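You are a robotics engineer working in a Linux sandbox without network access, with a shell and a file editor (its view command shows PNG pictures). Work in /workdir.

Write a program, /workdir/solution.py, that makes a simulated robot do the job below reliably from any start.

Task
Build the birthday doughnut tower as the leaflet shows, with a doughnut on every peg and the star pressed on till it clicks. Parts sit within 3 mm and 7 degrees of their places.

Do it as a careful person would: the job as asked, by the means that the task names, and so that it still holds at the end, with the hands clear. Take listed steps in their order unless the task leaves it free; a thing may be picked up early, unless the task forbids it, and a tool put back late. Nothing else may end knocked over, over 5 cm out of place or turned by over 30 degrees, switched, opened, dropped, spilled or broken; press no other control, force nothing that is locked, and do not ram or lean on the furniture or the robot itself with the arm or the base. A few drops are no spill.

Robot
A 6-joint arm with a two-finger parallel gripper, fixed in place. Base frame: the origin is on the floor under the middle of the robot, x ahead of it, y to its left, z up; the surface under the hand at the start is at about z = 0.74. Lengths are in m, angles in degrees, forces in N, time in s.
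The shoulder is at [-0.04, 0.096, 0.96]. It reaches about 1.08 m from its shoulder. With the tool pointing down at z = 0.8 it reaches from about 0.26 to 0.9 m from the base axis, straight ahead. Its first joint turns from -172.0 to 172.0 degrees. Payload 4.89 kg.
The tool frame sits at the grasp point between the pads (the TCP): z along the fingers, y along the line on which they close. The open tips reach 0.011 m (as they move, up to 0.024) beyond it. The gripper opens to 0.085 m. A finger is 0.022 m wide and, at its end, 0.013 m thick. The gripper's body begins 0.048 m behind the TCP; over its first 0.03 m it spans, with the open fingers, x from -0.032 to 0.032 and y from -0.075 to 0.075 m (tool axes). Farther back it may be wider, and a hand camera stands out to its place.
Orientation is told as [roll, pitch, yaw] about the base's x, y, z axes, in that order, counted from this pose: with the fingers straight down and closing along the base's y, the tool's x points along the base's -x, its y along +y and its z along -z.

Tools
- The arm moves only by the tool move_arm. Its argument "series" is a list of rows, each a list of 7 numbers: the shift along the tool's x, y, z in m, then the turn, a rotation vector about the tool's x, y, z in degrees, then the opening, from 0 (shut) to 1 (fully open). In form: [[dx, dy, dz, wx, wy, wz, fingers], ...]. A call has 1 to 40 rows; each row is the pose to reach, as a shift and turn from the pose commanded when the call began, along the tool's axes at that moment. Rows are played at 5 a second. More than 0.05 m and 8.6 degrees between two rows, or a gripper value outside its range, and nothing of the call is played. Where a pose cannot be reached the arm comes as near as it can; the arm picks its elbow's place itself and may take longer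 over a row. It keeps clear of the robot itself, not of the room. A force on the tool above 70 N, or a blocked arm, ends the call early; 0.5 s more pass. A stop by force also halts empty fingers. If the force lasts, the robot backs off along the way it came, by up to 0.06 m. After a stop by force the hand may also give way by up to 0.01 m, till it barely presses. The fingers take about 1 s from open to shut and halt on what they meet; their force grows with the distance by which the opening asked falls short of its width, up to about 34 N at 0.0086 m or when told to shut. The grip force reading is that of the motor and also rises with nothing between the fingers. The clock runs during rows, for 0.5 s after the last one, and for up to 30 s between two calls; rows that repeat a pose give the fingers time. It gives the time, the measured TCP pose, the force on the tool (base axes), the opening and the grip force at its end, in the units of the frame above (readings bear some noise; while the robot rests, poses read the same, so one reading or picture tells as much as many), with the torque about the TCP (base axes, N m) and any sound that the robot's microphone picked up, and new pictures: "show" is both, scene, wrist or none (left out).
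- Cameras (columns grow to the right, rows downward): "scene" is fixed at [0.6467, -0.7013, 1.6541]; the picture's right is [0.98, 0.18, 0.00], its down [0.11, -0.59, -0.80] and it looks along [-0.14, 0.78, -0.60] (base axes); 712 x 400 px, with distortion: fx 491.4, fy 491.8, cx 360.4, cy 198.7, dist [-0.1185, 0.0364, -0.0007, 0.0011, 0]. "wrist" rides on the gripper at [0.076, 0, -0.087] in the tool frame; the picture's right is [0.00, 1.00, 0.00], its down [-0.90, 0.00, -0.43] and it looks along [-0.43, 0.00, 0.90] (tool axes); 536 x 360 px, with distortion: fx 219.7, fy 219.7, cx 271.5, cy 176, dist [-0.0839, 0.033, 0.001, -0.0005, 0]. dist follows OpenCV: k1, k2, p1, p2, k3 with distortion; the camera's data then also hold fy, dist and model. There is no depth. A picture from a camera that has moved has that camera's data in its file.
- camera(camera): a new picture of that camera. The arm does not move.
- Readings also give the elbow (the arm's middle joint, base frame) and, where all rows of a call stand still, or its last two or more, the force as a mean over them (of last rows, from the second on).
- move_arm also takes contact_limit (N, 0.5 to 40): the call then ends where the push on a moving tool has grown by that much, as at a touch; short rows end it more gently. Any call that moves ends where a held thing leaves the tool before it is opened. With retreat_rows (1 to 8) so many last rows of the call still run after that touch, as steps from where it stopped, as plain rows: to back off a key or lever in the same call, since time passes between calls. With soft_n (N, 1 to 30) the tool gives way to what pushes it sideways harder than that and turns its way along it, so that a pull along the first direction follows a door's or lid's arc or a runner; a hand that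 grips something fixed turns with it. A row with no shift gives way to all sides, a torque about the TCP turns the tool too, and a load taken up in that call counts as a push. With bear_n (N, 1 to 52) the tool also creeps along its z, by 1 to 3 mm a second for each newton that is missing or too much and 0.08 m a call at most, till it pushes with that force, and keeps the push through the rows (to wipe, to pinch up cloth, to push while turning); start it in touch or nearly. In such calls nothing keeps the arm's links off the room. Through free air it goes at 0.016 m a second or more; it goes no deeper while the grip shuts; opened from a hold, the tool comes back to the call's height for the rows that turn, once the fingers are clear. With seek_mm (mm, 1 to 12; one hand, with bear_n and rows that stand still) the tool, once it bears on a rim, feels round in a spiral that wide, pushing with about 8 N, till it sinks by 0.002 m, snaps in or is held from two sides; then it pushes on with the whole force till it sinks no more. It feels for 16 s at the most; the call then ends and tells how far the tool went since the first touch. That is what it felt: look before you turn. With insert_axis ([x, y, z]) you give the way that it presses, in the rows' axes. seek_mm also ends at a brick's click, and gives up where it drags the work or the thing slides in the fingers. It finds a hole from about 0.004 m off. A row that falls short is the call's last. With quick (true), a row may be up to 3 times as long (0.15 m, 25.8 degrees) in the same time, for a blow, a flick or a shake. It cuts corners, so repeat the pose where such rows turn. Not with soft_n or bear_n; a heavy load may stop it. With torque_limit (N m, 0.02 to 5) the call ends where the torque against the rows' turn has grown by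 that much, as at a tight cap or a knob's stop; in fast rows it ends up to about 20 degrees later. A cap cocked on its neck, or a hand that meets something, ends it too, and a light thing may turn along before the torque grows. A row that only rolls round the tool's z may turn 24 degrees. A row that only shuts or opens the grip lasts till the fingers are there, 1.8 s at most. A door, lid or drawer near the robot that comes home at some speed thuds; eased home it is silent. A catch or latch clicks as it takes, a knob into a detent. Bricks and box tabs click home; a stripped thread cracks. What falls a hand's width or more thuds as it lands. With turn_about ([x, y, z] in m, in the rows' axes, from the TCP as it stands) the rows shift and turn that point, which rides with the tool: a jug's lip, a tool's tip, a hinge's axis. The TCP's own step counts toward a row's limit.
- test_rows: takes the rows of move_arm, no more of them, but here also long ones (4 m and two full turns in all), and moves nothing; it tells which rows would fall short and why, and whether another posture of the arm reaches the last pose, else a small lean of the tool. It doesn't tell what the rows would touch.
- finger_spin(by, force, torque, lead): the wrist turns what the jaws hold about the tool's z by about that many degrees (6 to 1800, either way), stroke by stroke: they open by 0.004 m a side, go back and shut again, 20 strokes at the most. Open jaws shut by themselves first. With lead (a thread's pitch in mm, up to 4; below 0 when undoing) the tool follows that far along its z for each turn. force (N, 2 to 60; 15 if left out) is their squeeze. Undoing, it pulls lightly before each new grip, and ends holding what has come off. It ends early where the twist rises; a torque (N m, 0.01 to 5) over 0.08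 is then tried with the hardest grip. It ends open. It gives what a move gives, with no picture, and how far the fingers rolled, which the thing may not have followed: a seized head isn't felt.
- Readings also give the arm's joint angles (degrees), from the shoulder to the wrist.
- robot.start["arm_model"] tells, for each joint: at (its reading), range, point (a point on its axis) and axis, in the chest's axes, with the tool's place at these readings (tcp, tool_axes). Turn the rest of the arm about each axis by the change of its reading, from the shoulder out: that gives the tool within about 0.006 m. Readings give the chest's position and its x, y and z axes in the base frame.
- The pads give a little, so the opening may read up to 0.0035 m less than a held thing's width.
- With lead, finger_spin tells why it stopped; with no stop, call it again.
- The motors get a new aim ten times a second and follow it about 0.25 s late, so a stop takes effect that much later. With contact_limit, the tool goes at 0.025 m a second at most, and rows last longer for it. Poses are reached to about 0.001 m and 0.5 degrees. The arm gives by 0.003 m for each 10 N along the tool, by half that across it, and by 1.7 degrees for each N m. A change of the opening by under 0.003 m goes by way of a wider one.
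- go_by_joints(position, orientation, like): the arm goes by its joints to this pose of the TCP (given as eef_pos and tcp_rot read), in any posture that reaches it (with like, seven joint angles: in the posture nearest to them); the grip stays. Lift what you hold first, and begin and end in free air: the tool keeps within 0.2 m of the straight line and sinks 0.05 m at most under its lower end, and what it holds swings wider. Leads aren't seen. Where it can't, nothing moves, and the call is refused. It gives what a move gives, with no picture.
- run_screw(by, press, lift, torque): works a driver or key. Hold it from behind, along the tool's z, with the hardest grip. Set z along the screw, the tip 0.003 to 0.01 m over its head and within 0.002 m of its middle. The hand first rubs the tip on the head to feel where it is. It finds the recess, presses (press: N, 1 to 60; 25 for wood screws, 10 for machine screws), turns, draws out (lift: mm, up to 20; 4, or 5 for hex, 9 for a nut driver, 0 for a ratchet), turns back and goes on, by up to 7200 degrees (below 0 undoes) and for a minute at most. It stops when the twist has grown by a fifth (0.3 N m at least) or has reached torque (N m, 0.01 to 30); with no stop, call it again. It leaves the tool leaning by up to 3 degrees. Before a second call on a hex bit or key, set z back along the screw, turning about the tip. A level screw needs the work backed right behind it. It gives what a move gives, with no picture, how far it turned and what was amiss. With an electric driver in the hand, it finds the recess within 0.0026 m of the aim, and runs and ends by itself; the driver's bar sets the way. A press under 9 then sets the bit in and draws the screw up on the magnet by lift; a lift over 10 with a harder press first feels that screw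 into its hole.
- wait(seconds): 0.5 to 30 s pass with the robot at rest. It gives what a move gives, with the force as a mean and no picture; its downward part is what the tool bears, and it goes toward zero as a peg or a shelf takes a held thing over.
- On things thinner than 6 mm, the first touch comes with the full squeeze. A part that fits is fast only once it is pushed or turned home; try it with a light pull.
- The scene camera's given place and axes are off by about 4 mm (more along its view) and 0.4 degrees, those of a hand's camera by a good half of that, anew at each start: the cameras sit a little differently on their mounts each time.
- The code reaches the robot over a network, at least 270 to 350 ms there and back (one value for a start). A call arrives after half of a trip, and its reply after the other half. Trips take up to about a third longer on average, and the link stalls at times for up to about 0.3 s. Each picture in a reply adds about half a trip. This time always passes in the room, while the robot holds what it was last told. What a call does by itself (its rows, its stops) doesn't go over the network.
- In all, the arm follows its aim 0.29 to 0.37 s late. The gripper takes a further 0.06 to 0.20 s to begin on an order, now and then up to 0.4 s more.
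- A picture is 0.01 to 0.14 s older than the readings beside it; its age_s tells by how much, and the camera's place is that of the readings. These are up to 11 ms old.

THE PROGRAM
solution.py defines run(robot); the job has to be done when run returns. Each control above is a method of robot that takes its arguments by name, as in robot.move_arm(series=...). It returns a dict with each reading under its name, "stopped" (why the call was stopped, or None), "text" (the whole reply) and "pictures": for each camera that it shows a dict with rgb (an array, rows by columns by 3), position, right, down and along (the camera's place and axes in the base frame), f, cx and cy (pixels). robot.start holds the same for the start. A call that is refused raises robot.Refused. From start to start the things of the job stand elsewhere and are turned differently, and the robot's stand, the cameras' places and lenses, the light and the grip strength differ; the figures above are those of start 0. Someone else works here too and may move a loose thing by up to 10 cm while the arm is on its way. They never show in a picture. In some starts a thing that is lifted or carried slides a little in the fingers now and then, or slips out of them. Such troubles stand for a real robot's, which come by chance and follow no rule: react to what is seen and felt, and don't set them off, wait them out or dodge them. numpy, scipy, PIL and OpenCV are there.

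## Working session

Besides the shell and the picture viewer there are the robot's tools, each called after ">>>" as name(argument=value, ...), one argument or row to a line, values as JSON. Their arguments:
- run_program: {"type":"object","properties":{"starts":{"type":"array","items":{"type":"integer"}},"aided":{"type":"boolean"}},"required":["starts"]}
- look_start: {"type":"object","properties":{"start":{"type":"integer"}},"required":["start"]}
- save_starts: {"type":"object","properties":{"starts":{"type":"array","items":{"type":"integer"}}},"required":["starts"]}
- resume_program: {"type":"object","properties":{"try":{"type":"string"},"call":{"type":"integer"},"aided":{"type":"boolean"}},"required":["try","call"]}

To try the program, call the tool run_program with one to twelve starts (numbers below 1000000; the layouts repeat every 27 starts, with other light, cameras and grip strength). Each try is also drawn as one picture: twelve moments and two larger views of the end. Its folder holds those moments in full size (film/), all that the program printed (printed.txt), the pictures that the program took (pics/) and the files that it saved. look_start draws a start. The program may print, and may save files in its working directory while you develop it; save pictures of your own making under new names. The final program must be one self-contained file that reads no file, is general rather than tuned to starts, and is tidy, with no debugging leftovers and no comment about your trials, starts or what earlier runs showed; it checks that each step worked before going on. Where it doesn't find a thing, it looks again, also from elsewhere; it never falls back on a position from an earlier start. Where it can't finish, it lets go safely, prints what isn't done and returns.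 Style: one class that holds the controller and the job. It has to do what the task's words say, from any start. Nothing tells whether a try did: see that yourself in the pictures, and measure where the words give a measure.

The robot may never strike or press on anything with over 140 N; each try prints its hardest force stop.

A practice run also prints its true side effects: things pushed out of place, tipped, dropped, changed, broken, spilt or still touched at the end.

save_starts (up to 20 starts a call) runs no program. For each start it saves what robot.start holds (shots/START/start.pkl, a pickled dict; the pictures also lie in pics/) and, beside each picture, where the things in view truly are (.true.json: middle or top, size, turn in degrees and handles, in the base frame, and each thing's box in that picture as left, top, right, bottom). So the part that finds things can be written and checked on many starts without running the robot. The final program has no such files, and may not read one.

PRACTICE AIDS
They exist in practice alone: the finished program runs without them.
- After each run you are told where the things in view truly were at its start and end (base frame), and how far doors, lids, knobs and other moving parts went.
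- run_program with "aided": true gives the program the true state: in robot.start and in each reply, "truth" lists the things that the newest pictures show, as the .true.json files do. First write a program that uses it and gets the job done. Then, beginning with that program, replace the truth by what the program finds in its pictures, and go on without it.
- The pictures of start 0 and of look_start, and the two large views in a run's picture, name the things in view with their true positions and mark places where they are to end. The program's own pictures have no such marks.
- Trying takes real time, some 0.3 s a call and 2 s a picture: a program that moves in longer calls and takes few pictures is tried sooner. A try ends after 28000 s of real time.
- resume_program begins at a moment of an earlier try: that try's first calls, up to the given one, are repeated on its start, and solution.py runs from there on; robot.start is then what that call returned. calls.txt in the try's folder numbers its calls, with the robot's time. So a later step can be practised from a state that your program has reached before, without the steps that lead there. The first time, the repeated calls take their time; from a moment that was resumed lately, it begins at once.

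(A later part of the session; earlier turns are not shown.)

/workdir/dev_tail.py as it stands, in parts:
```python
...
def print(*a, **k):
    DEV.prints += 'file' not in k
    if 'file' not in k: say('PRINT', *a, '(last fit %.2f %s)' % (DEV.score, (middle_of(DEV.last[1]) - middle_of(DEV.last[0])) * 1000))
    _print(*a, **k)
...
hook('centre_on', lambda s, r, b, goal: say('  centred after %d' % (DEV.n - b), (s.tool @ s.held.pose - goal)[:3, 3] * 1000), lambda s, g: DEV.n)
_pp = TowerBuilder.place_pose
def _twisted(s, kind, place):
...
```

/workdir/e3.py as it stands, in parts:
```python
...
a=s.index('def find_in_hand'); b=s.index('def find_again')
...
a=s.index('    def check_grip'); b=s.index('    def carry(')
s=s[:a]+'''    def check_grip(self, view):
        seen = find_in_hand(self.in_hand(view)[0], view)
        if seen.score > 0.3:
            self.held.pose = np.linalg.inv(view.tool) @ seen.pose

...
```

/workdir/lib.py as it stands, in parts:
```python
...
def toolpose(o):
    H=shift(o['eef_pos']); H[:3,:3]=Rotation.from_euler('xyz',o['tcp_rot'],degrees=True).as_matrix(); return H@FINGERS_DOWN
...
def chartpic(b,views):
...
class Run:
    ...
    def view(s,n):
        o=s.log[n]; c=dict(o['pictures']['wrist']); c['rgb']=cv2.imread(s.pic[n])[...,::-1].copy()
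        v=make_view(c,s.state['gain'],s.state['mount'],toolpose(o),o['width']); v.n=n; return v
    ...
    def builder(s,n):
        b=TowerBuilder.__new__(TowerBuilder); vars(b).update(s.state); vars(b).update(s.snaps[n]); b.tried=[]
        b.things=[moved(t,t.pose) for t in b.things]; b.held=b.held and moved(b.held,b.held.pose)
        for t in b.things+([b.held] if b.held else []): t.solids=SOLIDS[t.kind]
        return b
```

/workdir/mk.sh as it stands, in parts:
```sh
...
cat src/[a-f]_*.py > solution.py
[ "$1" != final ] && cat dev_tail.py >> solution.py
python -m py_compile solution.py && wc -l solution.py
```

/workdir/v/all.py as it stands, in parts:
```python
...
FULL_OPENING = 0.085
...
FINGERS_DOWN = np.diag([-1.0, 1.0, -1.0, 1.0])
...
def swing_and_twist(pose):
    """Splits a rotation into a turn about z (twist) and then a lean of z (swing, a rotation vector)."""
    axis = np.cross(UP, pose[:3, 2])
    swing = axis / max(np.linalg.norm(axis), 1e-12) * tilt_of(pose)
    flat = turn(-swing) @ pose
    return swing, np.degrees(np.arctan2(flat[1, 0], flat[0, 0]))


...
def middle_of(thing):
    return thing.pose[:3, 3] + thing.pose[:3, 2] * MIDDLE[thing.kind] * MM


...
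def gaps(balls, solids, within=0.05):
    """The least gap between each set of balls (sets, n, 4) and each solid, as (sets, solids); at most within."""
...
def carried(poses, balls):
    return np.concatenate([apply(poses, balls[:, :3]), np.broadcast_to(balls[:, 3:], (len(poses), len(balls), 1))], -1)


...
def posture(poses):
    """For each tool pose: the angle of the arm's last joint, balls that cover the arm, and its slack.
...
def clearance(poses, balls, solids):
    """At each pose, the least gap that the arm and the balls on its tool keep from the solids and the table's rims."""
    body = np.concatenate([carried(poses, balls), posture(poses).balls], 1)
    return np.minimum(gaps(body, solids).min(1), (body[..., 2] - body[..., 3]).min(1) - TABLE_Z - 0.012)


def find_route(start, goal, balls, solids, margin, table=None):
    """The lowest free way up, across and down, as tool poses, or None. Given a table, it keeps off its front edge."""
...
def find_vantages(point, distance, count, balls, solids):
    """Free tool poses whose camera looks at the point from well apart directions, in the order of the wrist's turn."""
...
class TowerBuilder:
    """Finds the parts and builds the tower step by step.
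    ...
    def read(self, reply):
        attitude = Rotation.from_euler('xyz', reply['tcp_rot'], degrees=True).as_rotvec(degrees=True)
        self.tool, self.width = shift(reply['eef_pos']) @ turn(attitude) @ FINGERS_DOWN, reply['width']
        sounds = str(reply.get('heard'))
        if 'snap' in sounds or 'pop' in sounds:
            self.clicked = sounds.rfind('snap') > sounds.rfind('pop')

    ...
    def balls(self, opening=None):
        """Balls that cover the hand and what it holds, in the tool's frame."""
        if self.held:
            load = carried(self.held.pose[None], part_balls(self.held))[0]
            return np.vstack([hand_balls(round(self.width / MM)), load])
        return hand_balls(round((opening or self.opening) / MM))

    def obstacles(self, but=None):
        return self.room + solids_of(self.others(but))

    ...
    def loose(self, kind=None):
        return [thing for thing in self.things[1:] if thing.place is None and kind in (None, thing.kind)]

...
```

>>> run_program(
  starts=[52,68,67,82,29,30,31,32,33,34,35,36],
  aided=true,
)

```text
start 52: the program ran to its end; ended at 1358 s after 474 calls; force stops 0; side effects: none; picture: runs/017_start52/film.png
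truly, at the start (base frame, m): round tower base middle [0.45, 0.241, 0.758], turned -41.0 degrees; long pillar middle [0.794, 0.032, 0.783], turned 51.0 degrees; middle plate middle [0.722, 0.149, 0.762], turned -45.0 degrees; short pillar middle [0.646, 0.329, 0.761], turned 46.0 degrees; top plate middle [0.587, -0.021, 0.788], turned 53.0 degrees; chocolate doughnut middle [0.015, 0.59, 0.751], turned 100.0 degrees; chocolate doughnut middle [0.265, 0.46, 0.755], turned 93.0 degrees; chocolate doughnut middle [0.514, 0.438, 0.751], turned 62.0 degrees; chocolate doughnut middle [0.265, 0.356, 0.755], turned -66.0 degrees; chocolate doughnut middle [0.373, 0.583, 0.755], turned -38.0 degrees; chocolate doughnut middle [0.073, 0.666, 0.751], turned -165.0 degrees; chocolate doughnut middle [0.317, 0.513, 0.755], turned -55.0 degrees; pink doughnut middle [0.108, 0.513, 0.755], turned 135.0 degrees; pink doughnut middle [0.265, 0.565, 0.755], turned -108.0 degrees; pink doughnut middle [0.596, 0.37, 0.751], turned -176.0 degrees; white doughnut middle [0.213, 0.408, 0.755], turned -119.0 degrees
truly, at the end (base frame, m): round tower base middle [0.45, 0.241, 0.758], turned -41.0 degrees; middle plate middle [0.451, 0.241, 0.821], turned -42.0 degrees; short pillar middle [0.45, 0.242, 0.851], turned 48.0 degrees; top plate middle [0.45, 0.242, 0.899], turned 45.0 degrees; chocolate doughnut middle [0.478, 0.327, 0.767], turned 17.0 degrees; chocolate doughnut middle [0.369, 0.202, 0.767], turned -136.0 degrees; chocolate doughnut middle [0.534, 0.212, 0.767], turned 55.0 degrees; chocolate doughnut middle [0.364, 0.27, 0.767], turned -48.0 degrees; chocolate doughnut middle [0.42, 0.157, 0.767], turned -147.0 degrees; chocolate doughnut middle [0.53, 0.283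, 0.767], turned 47.0 degrees; chocolate doughnut middle [0.489, 0.162, 0.767], turned -143.0 degrees; pink doughnut middle [0.398, 0.238, 0.825], turned 73.0 degrees; pink doughnut middle [0.454, 0.189, 0.825], turned -42.0 degrees; pink doughnut middle [0.503, 0.246, 0.825], turned -156.0 degrees; pink doughnut middle [0.447, 0.295, 0.825], turned -97.0 degrees; white doughnut middle [0.449, 0.242, 0.912], turned -147.0 degrees
Setback: the white slipped out of the fingers.
The tower is built, and the star has clicked.

start 68: the program ran to its end; ended at 1441 s after 494 calls; force stops 0; side effects: none; picture: runs/017_start68/film.png
truly, at the start (base frame, m): round tower base middle [0.454, 0.411, 0.758], turned -46.0 degrees; long pillar middle [0.736, 0.062, 0.783], turned -108.0 degrees; middle plate middle [0.775, 0.247, 0.762], turned 45.0 degrees; short pillar middle [0.678, 0.477, 0.761], turned -144.0 degrees; top plate middle [0.641, 0.076, 0.788], turned 134.0 degrees; chocolate doughnut middle [0.161, 0.602, 0.755], turned -172.0 degrees; chocolate doughnut middle [0.265, 0.602, 0.755], turned 93.0 degrees; chocolate doughnut middle [0.213, 0.759, 0.755], turned -161.0 degrees; chocolate doughnut middle [0.422, 0.654, 0.755], turned -150.0 degrees; chocolate doughnut middle [0.322, 0.532, 0.755], turned -142.0 degrees; chocolate doughnut middle [0.265, 0.811, 0.755], turned 51.0 degrees; chocolate doughnut middle [0.067, 0.81, 0.751], turned -144.0 degrees; chocolate doughnut middle [0.51, 0.827, 0.751], turned 133.0 degrees; pink doughnut middle [0.108, 0.654, 0.755], turned 135.0 degrees; pink doughnut middle [0.225, 0.929, 0.751], turned -47.0 degrees; pink doughnut middle [0.352, 0.869, 0.751], turned 10.0 degrees
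truly, at the end (base frame, m): round tower base middle [0.454, 0.411, 0.758], turned -46.0 degrees; middle plate middle [0.454, 0.411, 0.821], turned 43.0 degrees; top plate middle [0.454, 0.412, 0.899], turned 137.0 degrees; chocolate doughnut middle [0.535, 0.375, 0.767], turned 127.0 degrees; chocolate doughnut middle [0.37, 0.447, 0.767], turned 52.0 degrees; chocolate doughnut middle [0.489, 0.494, 0.767], turned -135.0 degrees; chocolate doughnut middle [0.419, 0.495, 0.767], turned 158.0 degrees; chocolate doughnut middle [0.369, 0.378, 0.767], turned -157.0 degrees; chocolate doughnut middle [0.418, 0.329, 0.767], turned 43.0 degrees; chocolate doughnut middle [0.487, 0.328, 0.767], turned -174.0 degrees; chocolate doughnut middle [0.537, 0.443, 0.767], turned -121.0 degrees; pink doughnut middle [0.4, 0.413, 0.825], turned 95.0 degrees; pink doughnut middle [0.452, 0.359, 0.825], turned -39.0 degrees; pink doughnut middle [0.455, 0.464, 0.825], turned 31.0 degrees; pink doughnut middle [0.506, 0.41, 0.825], turned 135.0 degrees; white doughnut middle [0.453, 0.412, 0.889], turned -147.0 degrees
The tower is built, and the star has clicked.

start 67: the program ran to its end; ended at 1407 s after 498 calls; force stops 0; side effects: none; picture: runs/017_start67/film.png
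truly, at the start (base frame, m): round tower base middle [0.418, 0.447, 0.758], turned -43.0 degrees; long pillar middle [0.639, 0.511, 0.752], turned 120.0 degrees; middle plate middle [0.685, 0.273, 0.762], turned 57.0 degrees; short pillar middle [0.545, 0.208, 0.77], turned 137.0 degrees; top plate middle [0.582, 0.087, 0.783], turned 53.0 degrees; chocolate doughnut middle [0.076, 0.677, 0.755], turned 147.0 degrees; chocolate doughnut middle [0.23, 0.637, 0.755], turned 93.0 degrees; chocolate doughnut middle [0.274, 0.91, 0.751], turned -131.0 degrees; chocolate doughnut middle [0.387, 0.689, 0.755], turned -150.0 degrees; chocolate doughnut middle [0.23, 0.532, 0.755], turned -66.0 degrees; chocolate doughnut middle [0.23, 0.846, 0.755], turned 51.0 degrees; chocolate doughnut middle [0.09, 0.87, 0.751], turned -75.0 degrees; chocolate doughnut middle [0.282, 0.689, 0.755], turned -55.0 degrees; pink doughnut middle [0.035, 0.776, 0.751], turned 76.0 degrees; pink doughnut middle [0.282, 0.585, 0.755], turned 146.0 degrees; pink doughnut middle [0.23, 0.742, 0.755], turned -108.0 degrees
truly, at the end (base frame, m): round tower base middle [0.418, 0.447, 0.758], turned -43.0 degrees; middle plate middle [0.419, 0.448, 0.821], turned 47.0 degrees; short pillar middle [0.418, 0.448, 0.851], turned 141.0 degrees; top plate middle [0.418, 0.448, 0.899], turned 142.0 degrees; chocolate doughnut middle [0.501, 0.415, 0.767], turned 100.0 degrees; chocolate doughnut middle [0.333, 0.479, 0.767], turned 54.0 degrees; chocolate doughnut middle [0.501, 0.484, 0.767], turned -69.0 degrees; chocolate doughnut middle [0.454, 0.365, 0.767], turned -179.0 degrees; chocolate doughnut middle [0.381, 0.53, 0.767], turned -104.0 degrees; chocolate doughnut middle [0.449,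 0.531, 0.767], turned 77.0 degrees; chocolate doughnut middle [0.337, 0.41, 0.767], turned -62.0 degrees; chocolate doughnut middle [0.385, 0.363, 0.767], turned -107.0 degrees; pink doughnut middle [0.418, 0.501, 0.825], turned 60.0 degrees; pink doughnut middle [0.471, 0.449, 0.825], turned 75.0 degrees; pink doughnut middle [0.365, 0.446, 0.825], turned -139.0 degrees; pink doughnut middle [0.42, 0.394, 0.825], turned -39.0 degrees
The tower is built, and the star has clicked.

start 82: the program ran to its end; ended at 1497 s after 518 calls; force stops 0; side effects: none; picture: runs/017_start82/film.png
truly, at the start (base frame, m): round tower base middle [0.509, 0.382, 0.758], turned -45.0 degrees; long pillar middle [0.699, 0.432, 0.783], turned -140.0 degrees; middle plate middle [0.757, 0.255, 0.762], turned -45.0 degrees; short pillar middle [0.488, 0.164, 0.752], turned 168.0 degrees; top plate middle [0.615, 0.091, 0.788], turned 137.0 degrees; chocolate doughnut middle [0.196, 0.566, 0.755], turned -172.0 degrees; chocolate doughnut middle [0.301, 0.566, 0.755], turned 93.0 degrees; chocolate doughnut middle [0.41, 0.923, 0.751], turned -49.0 degrees; chocolate doughnut middle [0.458, 0.619, 0.755], turned -150.0 degrees; chocolate doughnut middle [0.301, 0.462, 0.755], turned -66.0 degrees; chocolate doughnut middle [0.341, 0.707, 0.755], turned -14.0 degrees; chocolate doughnut middle [0.196, 0.671, 0.755], turned -13.0 degrees; chocolate doughnut middle [0.114, 0.746, 0.751], turned 128.0 degrees; pink doughnut middle [0.144, 0.619, 0.755], turned 135.0 degrees; pink doughnut middle [0.353, 0.514, 0.755], turned 146.0 degrees; pink doughnut middle [0.229, 0.903, 0.751], turned 93.0 degrees
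truly, at the end (base frame, m): round tower base middle [0.509, 0.382, 0.758], turned -45.0 degrees; long pillar middle [0.509, 0.381, 0.799], turned -136.0 degrees; middle plate middle [0.509, 0.381, 0.821], turned -46.0 degrees; short pillar middle [0.509, 0.381, 0.851], turned -46.0 degrees; top plate middle [0.509, 0.381, 0.899], turned 134.0 degrees; chocolate doughnut middle [0.592, 0.347, 0.767], turned 121.0 degrees; chocolate doughnut middle [0.474, 0.299, 0.767], turned 25.0 degrees; chocolate doughnut middle [0.592, 0.415, 0.767], turned 14.0 degrees; chocolate doughnut middle [0.474, 0.465, 0.767], turned -151.0 degrees; chocolate doughnut middle [0.426, 0.417, 0.767], turned -122.0 degrees; chocolate doughnut middle [0.425, 0.347, 0.767], turned 19.0 degrees; chocolate doughnut middle [0.544, 0.465, 0.767], turned -72.0 degrees; chocolate doughnut middle [0.543, 0.298, 0.767], turned 81.0 degrees; pink doughnut middle [0.456, 0.381, 0.825], turned 85.0 degrees; pink doughnut middle [0.562, 0.38, 0.825], turned 58.0 degrees; pink doughnut middle [0.509, 0.434, 0.825], turned 77.0 degrees
The tower is built, and the star has clicked.

start 29: the program ran to its end; ended at 1445 s after 489 calls; force stops 0; side effects: none; picture: runs/017_start29/film.png
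truly, at the start (base frame, m): round tower base middle [0.58, 0.382, 0.758], turned -45.0 degrees; long pillar middle [0.738, 0.518, 0.783], turned 56.0 degrees; middle plate middle [0.838, 0.265, 0.762], turned -48.0 degrees; short pillar middle [0.604, 0.137, 0.752], turned 162.0 degrees; top plate middle [0.738, 0.073, 0.788], turned -160.0 degrees; chocolate doughnut middle [0.151, 0.733, 0.751], turned -123.0 degrees; chocolate doughnut middle [0.371, 0.566, 0.755], turned 93.0 degrees; chocolate doughnut middle [0.358, 0.711, 0.755], turned 162.0 degrees; chocolate doughnut middle [0.528, 0.619, 0.755], turned -150.0 degrees; chocolate doughnut middle [0.371, 0.462, 0.755], turned -66.0 degrees; chocolate doughnut middle [0.326, 0.879, 0.751], turned -32.0 degrees; chocolate doughnut middle [0.202, 0.798, 0.751], turned 34.0 degrees; chocolate doughnut middle [0.598, 0.798, 0.751], turned -5.0 degrees; pink doughnut middle [0.214, 0.619, 0.755], turned 135.0 degrees; pink doughnut middle [0.424, 0.514, 0.755], turned 146.0 degrees; pink doughnut middle [0.457, 0.864, 0.751], turned 150.0 degrees
truly, at the end (base frame, m): round tower base middle [0.58, 0.382, 0.758], turned -45.0 degrees; middle plate middle [0.58, 0.383, 0.821], turned -45.0 degrees; top plate middle [0.579, 0.383, 0.899], turned -134.0 degrees; chocolate doughnut middle [0.662, 0.347, 0.767], turned -177.0 degrees; chocolate doughnut middle [0.613, 0.465, 0.767], turned 28.0 degrees; chocolate doughnut middle [0.544, 0.465, 0.767], turned 130.0 degrees; chocolate doughnut middle [0.613, 0.299, 0.767], turned 118.0 degrees; chocolate doughnut middle [0.496, 0.347, 0.767], turned -42.0 degrees; chocolate doughnut middle [0.545, 0.298, 0.767], turned -103.0 degrees; chocolate doughnut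 middle [0.495, 0.416, 0.767], turned -10.0 degrees; chocolate doughnut middle [0.663, 0.417, 0.767], turned -105.0 degrees; pink doughnut middle [0.631, 0.382, 0.825], turned 92.0 degrees; pink doughnut middle [0.527, 0.383, 0.825], turned -167.0 degrees; pink doughnut middle [0.579, 0.329, 0.825], turned 177.0 degrees; pink doughnut middle [0.579, 0.436, 0.825], turned -171.0 degrees; white doughnut middle [0.578, 0.383, 0.889], turned -140.0 degrees
The tower is built, and the star has clicked.

start 30: the program ran to its end; ended at 1350 s after 472 calls; force stops 0; side effects: none; picture: runs/017_start30/film.png
truly, at the start (base frame, m): round tower base middle [0.387, 0.344, 0.758], turned 39.0 degrees; long pillar middle [0.578, 0.395, 0.783], turned 19.0 degrees; middle plate middle [0.753, 0.209, 0.762], turned -164.0 degrees; short pillar middle [0.599, 0.118, 0.77], turned 113.0 degrees; top plate middle [0.662, -0.001, 0.779], turned -88.0 degrees; chocolate doughnut middle [0.09, 0.531, 0.755], turned -172.0 degrees; chocolate doughnut middle [-0.052, 0.7, 0.751], turned -83.0 degrees; chocolate doughnut middle [0.125, 0.855, 0.751], turned -65.0 degrees; chocolate doughnut middle [0.323, 0.542, 0.755], turned 60.0 degrees; chocolate doughnut middle [0.194, 0.426, 0.755], turned -66.0 degrees; chocolate doughnut middle [0.445, 0.798, 0.751], turned -12.0 degrees; chocolate doughnut middle [0.09, 0.636, 0.755], turned -13.0 degrees; chocolate doughnut middle [0.247, 0.583, 0.755], turned -55.0 degrees; pink doughnut middle [0.037, 0.583, 0.755], turned 135.0 degrees; pink doughnut middle [0.247, 0.479, 0.755], turned 146.0 degrees; pink doughnut middle [0.194, 0.636, 0.755], turned -108.0 degrees
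truly, at the end (base frame, m): round tower base middle [0.387, 0.344, 0.758], turned 39.0 degrees; middle plate middle [0.387, 0.345, 0.821], turned -141.0 degrees; short pillar middle [0.386, 0.345, 0.851], turned 129.0 degrees; top plate middle [0.386, 0.345, 0.899], turned -50.0 degrees; chocolate doughnut middle [0.307, 0.387, 0.767], turned 135.0 degrees; chocolate doughnut middle [0.3, 0.32, 0.767], turned 119.0 degrees; chocolate doughnut middle [0.473, 0.37, 0.767], turned -58.0 degrees; chocolate doughnut middle [0.465, 0.302, 0.767], turned 48.0 degrees; chocolate doughnut middle [0.36, 0.43, 0.767], turned -116.0 degrees; chocolate doughnut middle [0.343, 0.266, 0.767], turned -39.0 degrees; chocolate doughnut middle [0.411, 0.259, 0.767], turned -85.0 degrees; chocolate doughnut middle [0.429, 0.424, 0.767], turned -130.0 degrees; pink doughnut middle [0.334, 0.35, 0.825], turned 91.0 degrees; pink doughnut middle [0.44, 0.339, 0.825], turned 125.0 degrees; pink doughnut middle [0.393, 0.397, 0.825], turned -90.0 degrees; pink doughnut middle [0.382, 0.291, 0.825], turned 178.0 degrees
The tower is built, and the star has clicked.

start 31: the program ran to its end; ended at 1496 s after 514 calls; force stops 0; side effects: none; picture: runs/017_start31/film.png
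truly, at the start (base frame, m): round tower base middle [0.425, 0.371, 0.758], turned -50.0 degrees; long pillar middle [0.573, 0.471, 0.783], turned -14.0 degrees; middle plate middle [0.717, 0.252, 0.762], turned 28.0 degrees; short pillar middle [0.41, 0.185, 0.752], turned -169.0 degrees; top plate middle [0.692, 0.045, 0.779], turned 73.0 degrees; chocolate doughnut middle [0.125, 0.566, 0.755], turned -172.0 degrees; chocolate doughnut middle [-0.017, 0.672, 0.751], turned -53.0 degrees; chocolate doughnut middle [0.226, 0.733, 0.755], turned 96.0 degrees; chocolate doughnut middle [0.154, 0.862, 0.751], turned 162.0 degrees; chocolate doughnut middle [0.23, 0.462, 0.755], turned -66.0 degrees; chocolate doughnut middle [0.463, 0.825, 0.751], turned 29.0 degrees; chocolate doughnut middle [0.125, 0.671, 0.755], turned -13.0 degrees; chocolate doughnut middle [0.282, 0.619, 0.755], turned -55.0 degrees; pink doughnut middle [0.073, 0.619, 0.755], turned 135.0 degrees; pink doughnut middle [0.282, 0.514, 0.755], turned 146.0 degrees; pink doughnut middle [0.491, 0.573, 0.751], turned 150.0 degrees
truly, at the end (base frame, m): round tower base middle [0.425, 0.371, 0.758], turned -50.0 degrees; middle plate middle [0.425, 0.372, 0.821], turned 39.0 degrees; short pillar middle [0.425, 0.371, 0.851], turned -47.0 degrees; top plate middle [0.425, 0.371, 0.899], turned 134.0 degrees; chocolate doughnut middle [0.344, 0.413, 0.767], turned 143.0 degrees; chocolate doughnut middle [0.451, 0.285, 0.767], turned -116.0 degrees; chocolate doughnut middle [0.465, 0.452, 0.767], turned 46.0 degrees; chocolate doughnut middle [0.512, 0.398, 0.767], turned -160.0 degrees; chocolate doughnut middle [0.396, 0.457, 0.767], turned -117.0 degrees; chocolate doughnut middle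 [0.339, 0.343, 0.767], turned 57.0 degrees; chocolate doughnut middle [0.382, 0.291, 0.767], turned -71.0 degrees; chocolate doughnut middle [0.504, 0.331, 0.767], turned -94.0 degrees; pink doughnut middle [0.371, 0.377, 0.825], turned 91.0 degrees; pink doughnut middle [0.477, 0.366, 0.825], turned 66.0 degrees; pink doughnut middle [0.43, 0.424, 0.825], turned -169.0 degrees; pink doughnut middle [0.419, 0.319, 0.825], turned -3.0 degrees
The tower is built, and the star has clicked.

start 32: the program ran to its end; ended at 1380 s after 496 calls; force stops 0; side effects: none; picture: runs/017_start32/film.png
truly, at the start (base frame, m): round tower base middle [0.58, 0.382, 0.758], turned -45.0 degrees; long pillar middle [0.684, 0.097, 0.792], turned -155.0 degrees; middle plate middle [0.828, 0.255, 0.762], turned -45.0 degrees; short pillar middle [0.709, 0.066, 0.77], turned -47.0 degrees; top plate middle [0.793, 0.012, 0.779], turned -57.0 degrees; chocolate doughnut middle [0.267, 0.566, 0.755], turned -172.0 degrees; chocolate doughnut middle [0.498, 0.574, 0.755], turned -147.0 degrees; chocolate doughnut middle [0.371, 0.462, 0.755], turned -66.0 degrees; chocolate doughnut middle [0.491, 0.865, 0.751], turned 102.0 degrees; chocolate doughnut middle [0.424, 0.619, 0.755], turned -55.0 degrees; pink doughnut middle [0.173, 0.748, 0.751], turned 6.0 degrees; pink doughnut middle [0.424, 0.514, 0.755], turned 146.0 degrees; pink doughnut middle [0.438, 0.731, 0.755], turned -150.0 degrees; white doughnut middle [0.319, 0.514, 0.755], turned -119.0 degrees; white doughnut middle [0.201, 0.617, 0.755], turned -142.0 degrees; star topper middle [0.701, 0.169, 0.785], turned 15.0 degrees
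truly, at the end (base frame, m): round tower base middle [0.58, 0.382, 0.758], turned -45.0 degrees; middle plate middle [0.581, 0.382, 0.821], turned -45.0 degrees; short pillar middle [0.58, 0.382, 0.851], turned 47.0 degrees; top plate middle [0.58, 0.382, 0.899], turned -42.0 degrees; chocolate doughnut middle [0.614, 0.465, 0.767], turned 121.0 degrees; chocolate doughnut middle [0.663, 0.347, 0.767], turned 28.0 degrees; chocolate doughnut middle [0.496, 0.416, 0.767], turned 150.0 degrees; chocolate doughnut middle [0.545, 0.465, 0.767], turned 132.0 degrees; chocolate doughnut middle [0.496, 0.347, 0.767], turned -128.0 degrees; chocolate doughnut middle [0.663, 0.417, 0.767], turned -155.0 degrees; chocolate doughnut middle [0.545, 0.3, 0.767], turned -100.0 degrees; chocolate doughnut middle [0.614, 0.299, 0.767], turned -137.0 degrees; pink doughnut middle [0.581, 0.434, 0.825], turned 10.0 degrees; pink doughnut middle [0.527, 0.383, 0.825], turned -166.0 degrees; pink doughnut middle [0.632, 0.382, 0.825], turned -139.0 degrees; pink doughnut middle [0.58, 0.329, 0.825], turned -106.0 degrees
The tower is built, and the star has clicked.

start 33: the program ran to its end; ended at 1405 s after 495 calls; force stops 0; side effects: none; picture: runs/017_start33/film.png
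truly, at the start (base frame, m): round tower base middle [0.393, 0.405, 0.758], turned -42.0 degrees; long pillar middle [0.692, 0.071, 0.783], turned -118.0 degrees; middle plate middle [0.651, 0.291, 0.762], turned -45.0 degrees; short pillar middle [0.487, 0.562, 0.761], turned 120.0 degrees; top plate middle [0.535, 0.183, 0.788], turned 41.0 degrees; chocolate doughnut middle [-0.029, 0.775, 0.751], turned 16.0 degrees; chocolate doughnut middle [0.194, 0.602, 0.755], turned 93.0 degrees; chocolate doughnut middle [0.084, 0.867, 0.751], turned 141.0 degrees; chocolate doughnut middle [0.351, 0.654, 0.755], turned -150.0 degrees; chocolate doughnut middle [0.194, 0.497, 0.755], turned -66.0 degrees; chocolate doughnut middle [0.386, 0.822, 0.751], turned 81.0 degrees; chocolate doughnut middle [0.09, 0.706, 0.755], turned -13.0 degrees; chocolate doughnut middle [0.177, 0.945, 0.751], turned 127.0 degrees; pink doughnut middle [0.037, 0.654, 0.755], turned 135.0 degrees; pink doughnut middle [0.192, 0.769, 0.755], turned 163.0 degrees; pink doughnut middle [0.329, 0.93, 0.751], turned 31.0 degrees
truly, at the end (base frame, m): round tower base middle [0.393, 0.405, 0.758], turned -42.0 degrees; middle plate middle [0.393, 0.406, 0.821], turned -43.0 degrees; top plate middle [0.393, 0.406, 0.899], turned 46.0 degrees; chocolate doughnut middle [0.422, 0.49, 0.767], turned -47.0 degrees; chocolate doughnut middle [0.31, 0.367, 0.767], turned 37.0 degrees; chocolate doughnut middle [0.429, 0.323, 0.767], turned 83.0 degrees; chocolate doughnut middle [0.354, 0.486, 0.767], turned -178.0 degrees; chocolate doughnut middle [0.476, 0.375, 0.767], turned -150.0 degrees; chocolate doughnut middle [0.361, 0.321, 0.767], turned 17.0 degrees; chocolate doughnut middle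 [0.307, 0.436, 0.767], turned -53.0 degrees; chocolate doughnut middle [0.475, 0.443, 0.767], turned 172.0 degrees; pink doughnut middle [0.339, 0.404, 0.825], turned 92.0 degrees; pink doughnut middle [0.39, 0.459, 0.825], turned -177.0 degrees; pink doughnut middle [0.395, 0.352, 0.825], turned 45.0 degrees; pink doughnut middle [0.444, 0.407, 0.825], turned 22.0 degrees; white doughnut middle [0.392, 0.406, 0.889], turned -146.0 degrees
Setback: the fingers did not get the chocolate.
The tower is built, and the star has clicked.

start 34: the program ran to its end; ended at 1446 s after 525 calls; force stops 0; side effects: none; picture: runs/017_start34/film.png
truly, at the start (base frame, m): round tower base middle [0.538, 0.407, 0.758], turned -45.0 degrees; long pillar middle [0.71, 0.157, 0.792], turned -175.0 degrees; middle plate middle [0.785, 0.294, 0.762], turned -41.0 degrees; short pillar middle [0.578, 0.212, 0.77], turned -126.0 degrees; top plate middle [0.774, 0.03, 0.779], turned -14.0 degrees; chocolate doughnut middle [0.105, 0.73, 0.751], turned -118.0 degrees; chocolate doughnut middle [0.336, 0.602, 0.755], turned 93.0 degrees; chocolate doughnut middle [0.174, 0.791, 0.751], turned -98.0 degrees; chocolate doughnut middle [0.493, 0.654, 0.755], turned -150.0 degrees; chocolate doughnut middle [0.276, 0.913, 0.751], turned 86.0 degrees; chocolate doughnut middle [0.34, 0.812, 0.755], turned 20.0 degrees; chocolate doughnut middle [0.388, 0.654, 0.755], turned -55.0 degrees; pink doughnut middle [0.179, 0.654, 0.755], turned 135.0 degrees; pink doughnut middle [0.388, 0.549, 0.755], turned 146.0 degrees; pink doughnut middle [0.336, 0.706, 0.755], turned -108.0 degrees; pink doughnut middle [0.484, 0.831, 0.751], turned 162.0 degrees
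truly, at the end (base frame, m): round tower base middle [0.538, 0.407, 0.758], turned -45.0 degrees; middle plate middle [0.538, 0.407, 0.821], turned -44.0 degrees; short pillar middle [0.538, 0.407, 0.851], turned -43.0 degrees; top plate middle [0.539, 0.407, 0.899], turned 47.0 degrees; chocolate doughnut middle [0.572, 0.49, 0.767], turned -172.0 degrees; chocolate doughnut middle [0.622, 0.373, 0.767], turned 27.0 degrees; chocolate doughnut middle [0.572, 0.324, 0.767], turned -141.0 degrees; chocolate doughnut middle [0.503, 0.49, 0.767], turned 152.0 degrees; chocolate doughnut middle [0.454, 0.44, 0.767], turned -35.0 degrees; chocolate doughnut middle [0.621, 0.443, 0.767], turned -47.0 degrees; chocolate doughnut middle [0.456, 0.371, 0.767], turned 108.0 degrees; chocolate doughnut middle [0.505, 0.323, 0.767], turned -120.0 degrees; pink doughnut middle [0.484, 0.406, 0.825], turned 106.0 degrees; pink doughnut middle [0.591, 0.408, 0.825], turned 65.0 degrees; pink doughnut middle [0.538, 0.46, 0.825], turned -80.0 degrees; pink doughnut middle [0.54, 0.354, 0.825], turned -167.0 degrees
The tower is built, and the star has clicked.

start 35: the program ran to its end; ended at 1503 s after 555 calls; force stops 0; side effects: none; picture: runs/017_start35/film.png
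truly, at the start (base frame, m): round tower base middle [0.59, 0.409, 0.758], turned -48.0 degrees; long pillar middle [0.749, 0.189, 0.792], turned -99.0 degrees; middle plate middle [0.91, 0.267, 0.762], turned -133.0 degrees; short pillar middle [0.669, 0.238, 0.77], turned 144.0 degrees; top plate middle [0.861, 0.053, 0.779], turned 157.0 degrees; chocolate doughnut middle [0.304, 0.911, 0.751], turned 143.0 degrees; chocolate doughnut middle [0.612, 0.794, 0.751], turned -46.0 degrees; chocolate doughnut middle [0.354, 0.759, 0.755], turned -161.0 degrees; chocolate doughnut middle [0.564, 0.654, 0.755], turned -150.0 degrees; chocolate doughnut middle [0.407, 0.497, 0.755], turned -66.0 degrees; chocolate doughnut middle [0.407, 0.811, 0.755], turned 51.0 degrees; chocolate doughnut middle [0.221, 0.77, 0.751], turned -53.0 degrees; chocolate doughnut middle [0.459, 0.654, 0.755], turned -55.0 degrees; pink doughnut middle [0.25, 0.654, 0.755], turned 135.0 degrees; pink doughnut middle [0.459, 0.549, 0.755], turned 146.0 degrees; pink doughnut middle [0.407, 0.706, 0.755], turned -108.0 degrees
truly, at the end (base frame, m): round tower base middle [0.59, 0.409, 0.758], turned -48.0 degrees; middle plate middle [0.591, 0.41, 0.821], turned -138.0 degrees; short pillar middle [0.59, 0.41, 0.851], turned 133.0 degrees; top plate middle [0.59, 0.41, 0.899], turned -137.0 degrees; chocolate doughnut middle [0.505, 0.378, 0.767], turned 142.0 degrees; chocolate doughnut middle [0.675, 0.439, 0.767], turned -150.0 degrees; chocolate doughnut middle [0.62, 0.325, 0.767], turned -139.0 degrees; chocolate doughnut middle [0.559, 0.494, 0.767], turned 158.0 degrees; chocolate doughnut middle [0.508, 0.448, 0.767], turned -119.0 degrees; chocolate doughnut middle [0.628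, 0.491, 0.767], turned 68.0 degrees; chocolate doughnut middle [0.67, 0.371, 0.767], turned -99.0 degrees; chocolate doughnut middle [0.55, 0.328, 0.767], turned -124.0 degrees; pink doughnut middle [0.536, 0.413, 0.825], turned 104.0 degrees; pink doughnut middle [0.643, 0.407, 0.825], turned 63.0 degrees; pink doughnut middle [0.593, 0.462, 0.825], turned -83.0 degrees; pink doughnut middle [0.587, 0.357, 0.825], turned -57.0 degrees
The tower is built, and the star has clicked.

start 36: the program ran to its end; ended at 508 s after 155 calls; force stops 0; side effects: none; picture: runs/017_start36/film.png
truly, at the start (base frame, m): round tower base middle [0.544, 0.342, 0.758], turned -134.0 degrees; long pillar middle [0.762, 0.154, 0.792], turned 158.0 degrees; middle plate middle [0.944, 0.229, 0.762], turned -59.0 degrees; short pillar middle [0.628, 0.112, 0.761], turned -152.0 degrees; top plate middle [0.815, 0.062, 0.788], turned -120.0 degrees; chocolate doughnut middle [0.267, 0.566, 0.755], turned -172.0 degrees; chocolate doughnut middle [0.57, 0.843, 0.751], turned -77.0 degrees; chocolate doughnut middle [0.45, 0.93, 0.751], turned 132.0 degrees; chocolate doughnut middle [0.697, 0.461, 0.751], turned 116.0 degrees; chocolate doughnut middle [0.13, 0.68, 0.751], turned 176.0 degrees; chocolate doughnut middle [0.18, 0.786, 0.751], turned 21.0 degrees; chocolate doughnut middle [0.407, 0.589, 0.755], turned 164.0 degrees; chocolate doughnut middle [0.29, 0.9, 0.751], turned 43.0 degrees; pink doughnut middle [0.214, 0.619, 0.755], turned 135.0 degrees; pink doughnut middle [0.368, 0.45, 0.755], turned -31.0 degrees; pink doughnut middle [0.341, 0.717, 0.755], turned 38.0 degrees
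truly, at the end (base frame, m): round tower base middle [0.544, 0.342, 0.758], turned -134.0 degrees; long pillar middle [0.544, 0.341, 0.799], turned -134.0 degrees; middle plate middle [0.944, 0.229, 0.762], turned -59.0 degrees; short pillar middle [0.628, 0.112, 0.761], turned -152.0 degrees; top plate middle [0.815, 0.062, 0.788], turned -120.0 degrees; chocolate doughnut middle [0.511, 0.257, 0.767], turned 122.0 degrees; chocolate doughnut middle [0.57, 0.843, 0.751], turned -77.0 degrees; chocolate doughnut middle [0.45, 0.93, 0.751], turned 132.0 degrees; chocolate doughnut middle [0.579, 0.259, 0.767], turned 98.0 degrees; chocolate doughnut middle [0.576, 0.425, 0.767], turned 129.0 degrees; chocolate doughnut middle [0.114, 0.733, 0.751], turned 23.0 degrees; chocolate doughnut middle [0.46, 0.373, 0.767], turned 142.0 degrees; chocolate doughnut middle [0.29, 0.9, 0.751], turned 43.0 degrees; pink doughnut middle [0.214, 0.619, 0.755], turned 135.0 degrees; pink doughnut middle [0.368, 0.45, 0.755], turned -31.0 degrees; pink doughnut middle [0.341, 0.717, 0.755], turned 38.0 degrees
Setback: the fingers did not get the chocolate.
Setback: no free path was found.
Setback: no free path was found.
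Setback: no free path was found.
Setback: no free path was found.
Setback: no free path was found.
Setback: no free path was found.
Stopped, as the step with the chocolate could not be finished. Not done: chocolate, middle plate, pink, short pillar, top plate, white, star.
```

```bash
cd /workdir; tail -22 runs/017_start36/dev.txt | cut -c1-170; for f in $(grep -l TWISTED runs/017_*/dev.txt); do echo $f; awk '/TWISTED/{f=1} f' $f | grep -E "HEARD|lower|sits" | cut -c1-150; done; grep -hE "NOT CONF|NONE|LOCATE|False|STOPPED" runs/017_*/dev.txt | cut -c1-150 | head -30
```

```text
119   382   89   sits True chocolate 0 [-1.2  0.1 -0.6] tilt 0 yaw -18.6 score 0.75 ERR [ 1.2  0.2 -0.1] tilt 0/0
125   404   89 stock [121, 123, 125] [697.8 460.6] lacking {}
125   404   89     chocolate [697.6 460.8 752.4] tilt 0 score 0.78 ERR [ 0.6 -0.2  1. ] tilt 0/0
125   404   89 plan chocolate [697.6 460.8 752.4] cost 0.0+0.0+0.0 w 55/71/64 tilts 0 0 tcp [ 0.   0.  24.7]
128   414   89   standoff score 0.76 [ 0.5 -0.1 -0.9] ERR [ 1.2 -0.2  0.2] tilt 0/0
132   423   90   grip w 55.7 d [-0.   0.   0.1] [-0. -0.  0.] score 0.14 ERR [-1.4 -0.6  1. ] tilt 0/1
134   432   90   grip w 55.7 d [-0.   0.  -0.2] [-0.   0.1 -0. ] score 0.16 ERR [-0.8 -0.1  0.6] tilt 0/0
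134   432   90   tower True score 0.73 [ 0.5 -0.4]
136   437   90   lower 3 N: -0.1 [-0.2  0.4] [0.0, -0.4, 1.0]
136   437   90   centred after 0 [-0.2  0.4 -0. ]
140   444   90   sits True chocolate 3 [-0.3  0.2 -0.4] tilt 0 yaw -39.3 score 0.75 ERR [ 1.3 -0.4  0.1] tilt 0/0
140   444   90 plan chocolate [180.3 785.5 752. ] cost 0.8+0.1+0.0 w 55/71/64 tilts 7 8 tcp [-2.1  0.  27.1]
143   458   94   standoff score 0.85 [-0.1  0.7 -0.3] ERR [0.1 0.2 0.4] tilt 0/0
147   468   94 PRINT Setback: the fingers did not get the chocolate. (last fit 0.85 [-0.1  0.7 -0.3])
148   470   98 PRINT Setback: no free path was found. (last fit 0.85 [-0.1  0.7 -0.3])
149   477  103 PRINT Setback: no free path was found. (last fit 0.85 [-0.1  0.7 -0.3])
150   483  107 PRINT Setback: no free path was found. (last fit 0.85 [-0.1  0.7 -0.3])
151   489  111 PRINT Setback: no free path was found. (last fit 0.85 [-0.1  0.7 -0.3])
152   495  115 PRINT Setback: no free path was found. (last fit 0.85 [-0.1  0.7 -0.3])
153   501  118 PRINT Setback: no free path was found. (last fit 0.85 [-0.1  0.7 -0.3])
153   501  118 PRINT Stopped, as the step with the chocolate could not be finished. Not done: chocolate, middle plate, pink, short pillar, top plate, white, star. (last f
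155   508  118 END
runs/017_start29/dev.txt
477  1411  152 HEARD snap
477  1411  152   lower 3 N: -0.2 [0.6 0.8] [-0.7, -0.5, 0.2]
478  1412  152   lower 15 N: -0.2 [0.8 0.8] [-0.5, -0.1, 8.4]
482  1420  153   sits True star 0 [ 0.5 -0.4 -0.5] tilt 0 yaw 1.0 score 0.72 
488  1442  153   sits True star 0 [ 0.6 -0.6 -0.1] tilt 0 yaw -0.2 score 0.72 
runs/017_start52/dev.txt
462  1326  160 HEARD snap
462  1326  160   lower 3 N: 0.1 [-0.1 -0.4] [-0.5, 0.0, -1.0]
463  1328  160   lower 15 N: -0.3 [0.5 0.3] [-1.1, -0.4, 9.6]
467  1334  160   sits True star 0 [-0.  -0.6 -0.5] tilt 0 yaw 0.1 score 0.68 
473  1355  161   sits True star 0 [ 0.1 -0.5 -0.5] tilt 0 yaw -0.0 score 0.73 
runs/017_start68/dev.txt
482  1406  140 HEARD snap
482  1406  140   lower 3 N: 0.3 [0.3 0.1] [0.0, -0.2, -1.2]
483  1408  140   lower 15 N: -0.2 [ 0.3 -0.4] [-0.4, -0.3, 11.9]
487  1416  140   sits True star 0 [-0.2 -0.2  0.2] tilt 0 yaw 0.6 score 0.86 
493  1438  141   sits True star 0 [-0.1 -0.8  0.2] tilt 0 yaw 0.9 score 0.72 
214   659  101   tower False score 0.64 [-2.1  0.8]
220   679  102   LOCATE score 0.72 [-0.3  0.1] [0. 0.] ERR [ 0.2  0.8 -0.1] tilt 0/0 yaw 0.2
223   646  104   sits False chocolate 5 [ 0.9 -1.9  0.6] tilt 0 yaw -20.5 score 0.79 ERR [ 1.4 -0.2  0.7] tilt 0/0
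223   646  104   NOT CONFIRMED chocolate score 0.79
229   665  104   sits False chocolate 5 [ 1.2 -1.9  0.6] tilt 0 yaw -20.0 score 0.76 ERR [ 1.1 -0.   0.7] tilt 0/0
422  1199  129   sits False white 0 [1.8 1.1 1.4] tilt 0 yaw -8.3 score 0.86 
422  1199  129   NOT CONFIRMED white score 0.86
428  1217  129   sits False white 0 [1.8 1.3 1.3] tilt 0 yaw -11.8 score 0.83 
321   905  111   sits False pink 1 [-2.5  2.4  1.1] tilt 0 yaw 40.5 score 0.88 
321   905  111   NOT CONFIRMED pink score 0.88
327   923  111   sits False pink 1 [-2.6  2.1  1.1] tilt 0 yaw 35.9 score 0.88 ERR [ 0.3 -0.4  1.2] tilt 0/0
221   643  103   sits False chocolate 5 [ 1.9 -1.   0.4] tilt 0 yaw -20.8 score 0.70 ERR [-0.6  1.   0.8] tilt 0/0
221   643  103   NOT CONFIRMED chocolate score 0.70
227   662  105   sits False chocolate 5 [ 1.9 -1.1  0.8] tilt 0 yaw -22.8 score 0.73 ERR [-0.5  1.   1.2] tilt 0/0
354   988  116   sits False pink 1 [-1.1  2.5  1.1] tilt 0 yaw 40.0 score 0.88 
354   988  116   NOT CONFIRMED pink score 0.88
360  1007  116   sits False pink 1 [-1.2  2.4  1.1] tilt 0 yaw -44.7 score 0.86 
395  1130  153 STOPPED stopped in row 8: the held thing left the tool; the commanded pose is now the measured one [-0.2, -0.1, 1.3]
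 50   190   86   LOCATE score 0.97 [0.1 0.1] [0. 0.] ERR [ 0.3  0.8 -0.2] tilt 0/0 yaw -0.3
211   638  111   tower False score 0.66 [-2.   0.4]
217   658  111   LOCATE score 0.74 [-0.9  0.2] [0. 0.] ERR [-0.9  0.   0.2] tilt 0/0 yaw 0.1
234   701  113   sits False chocolate 3 [1.4 1.7 1. ] tilt 0 yaw 1.1 score 0.74 ERR [-0.9  0.2  1.3] tilt 0/0
234   701  113   NOT CONFIRMED chocolate score 0.74
240   722  115   sits False chocolate 3 [1.1 1.6 1. ] tilt 0 yaw -0.3 score 0.74 ERR [-0.7  0.1  1.4] tilt 0/0
 53   197  104 plan star [631.2 338.5 757.5] NONE
238   708  125   sits False chocolate 5 [-1.7  1.8  0.5] tilt 0 yaw -17.8 score 0.79 ERR [-0.4 -0.9  0.3] tilt 0/0
238   708  125   NOT CONFIRMED chocolate score 0.79
244   727  125   sits False chocolate 5 [-1.7  1.6  0.7] tilt 0 yaw -16.8 score 0.76 ERR [-0.3 -0.7  0.5] tilt 0/0
```

```bash
cd /workdir && python - <<'EOF'
s=open('dev_tail.py').read(); open('dev_tail.py','w').write(s[:s.index('_pp = TowerBuilder.place_pose')])
EOF
cat > t37.py <<'EOF'
from lib import *
r=Run('017_start36')
for n in range(140,156):
    o=r.log[n]; print(n,o['eef_pos'],o['tcp_rot'],o['width'],o['joint angles'],len(o['args']['series']))
b=r.builder(143); b.command=toolpose(r.log[147]); b.opening=r.log[147]['width']
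t=min(b.loose('chocolate'),key=lambda t:np.linalg.norm(middle_of(t)-[.18,.785,.75]))
V=find_vantages(middle_of(t),.2,3,b.balls(FULL_OPENING),b.obstacles())
P=np.array([b.command,*V,toolpose(r.log[148])]); a=posture(P); print(P[:,:3,3],a.roll,a.slack,clearance(P,b.balls(FULL_OPENING),b.obstacles()))
for p in P: print(swing_and_twist(p@FINGERS_DOWN))
for v in V: print([find_route(s,v,b.balls(FULL_OPENING),b.obstacles(),.007) is not None for s in P])
print(np.array([gaps(np.concatenate([carried(P,b.balls(FULL_OPENING)),a.balls],1),b.room)*1000]).round())
views=[r.view(n) for n in sorted(r.snaps)[:12]]
cv2.imwrite('v/a.png',cv2.resize(chartpic(b,views),None,fx=2,fy=2))
EOF
OMP_NUM_THREADS=1 python t37.py
```

```text
140 [0.5797, 0.26, 0.8659] [-0.1, -0.1, 6.1] 0.0646 [13.3, 22.1, 0.0, 106.7, 128.9, 90.1, 7.2] 2
141 [0.1792, 0.7833, 0.8525] [0.3, -7.4, 91.2] 0.0715 [70.7, 45.3, 0.0, 71.9, 124.0, 87.1, -20.4] 28
142 [0.1792, 0.7834, 0.8527] [0.3, -7.4, 91.2] 0.0715 [70.7, 45.2, 0.0, 71.9, 124.0, 87.1, -20.3] 2
143 [0.1799, 0.7846, 0.8265] [-0.2, -7.4, 91.3] 0.0715 [70.8, 47.2, 0.0, 72.6, 126.8, 87.6, -20.3] 4
144 [0.181, 0.7842, 0.7662] [-0.2, -7.4, 91.3] 0.0715 [70.8, 51.7, 0.0, 74.1, 132.8, 87.6, -20.4] 13
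145 [0.1809, 0.7842, 0.7663] [-0.2, -7.4, 91.3] 0.049 [70.8, 51.7, 0.0, 74.1, 132.8, 87.6, -20.4] 1
146 [0.1809, 0.7842, 0.7663] [-0.2, -7.4, 91.3] 0.0718 [70.8, 51.7, 0.0, 74.1, 132.8, 87.6, -20.4] 1
147 [0.18, 0.7846, 0.8523] [-0.2, -7.4, 91.3] 0.0718 [70.8, 45.4, 0.0, 71.6, 124.1, 87.6, -20.3] 10
148 [0.1811, 0.785, 0.9014] [-0.2, -7.4, 91.3] 0.0718 [70.8, 42.6, 0.0, 69.0, 118.5, 87.6, -20.4] 5
149 [0.18, 0.7843, 0.9519] [-0.2, -7.4, 91.3] 0.0718 [70.8, 40.1, 0.0, 65.5, 112.6, 87.6, -20.3] 5
150 [0.1796, 0.7847, 1.0007] [-0.2, -7.4, 91.3] 0.0718 [70.9, 38.6, 0.0, 60.8, 106.4, 87.6, -20.3] 5
151 [0.1787, 0.7841, 1.0514] [-0.2, -7.4, 91.3] 0.0718 [70.9, 37.6, 0.0, 55.0, 99.6, 87.6, -20.2] 5
152 [0.1806, 0.7841, 1.1026] [-0.2, -7.4, 91.3] 0.0718 [70.8, 37.9, 0.0, 47.0, 91.9, 87.6, -20.3] 5
153 [0.1806, 0.7843, 1.1403] [-0.2, -7.4, 91.3] 0.0718 [70.8, 38.9, 0.0, 39.7, 85.7, 87.6, -20.3] 4
154 [0.1806, 0.7842, 1.1401] [-0.2, -7.4, 91.3] 0.0718 [70.8, 38.9, 0.0, 39.7, 85.7, 87.6, -20.3] 2
155 [0.1806, 0.7842, 1.1401] [-0.2, -7.4, 91.3] 0.0718 [70.8, 38.9, 0.0, 39.7, 85.7, 87.6, -20.3] 2Traceback (most recent call last):
  File "/workdir/t37.py", line 5, in <module>
    b=r.builder(143); b.command=toolpose(r.log[147]); b.opening=r.log[147]['width']
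  File "/workdir/lib.py", line 55, in builder
    b=TowerBuilder.__new__(TowerBuilder); vars(b).update(s.state); vars(b).update(s.snaps[n]); b.tried=[]
                                                                                  ~~~~~~~^^^
KeyError: 143
```

```bash
cd /workdir && sed -i 's/builder(143)/builder(142)/' t37.py && OMP_NUM_THREADS=1 python t37.py | tail -n +17
```

```text
[[0.18 0.78 0.85]
 [0.21 0.79 0.84]
 [0.24 0.74 0.81]
 [0.19 0.75 0.84]
 [0.18 0.79 0.9 ]] [ -20.3  -115.67  -85.92  -31.31  -20.37] [1. 1. 1. 1. 1.] [0.   0.03 0.03 0.04 0.  ]
(array([ 7.4 , -0.03,  0.  ]), np.float64(91.28706656708785))
(array([ 0., 15., -0.]), np.float64(180.0))
(array([28.93, 34.47, -0.  ]), np.float64(140.0))
(array([14.77,  2.6 , -0.  ]), np.float64(100.0))
(array([ 7.4 , -0.03,  0.  ]), np.float64(91.28706656708785))
[False, True, True, True, False]
[False, True, True, True, False]
[False, True, True, True, False]
[[[50. 50. 50.  4. 50. 50. 50.]
  [50. 50. 50. 30. 50. 50. 50.]
  [50. 50. 50. 50. 50. 50. 50.]
  [50. 50. 50. 43. 50. 50. 50.]
  [50. 50. 50.  5. 50. 50. 50.]]]
```

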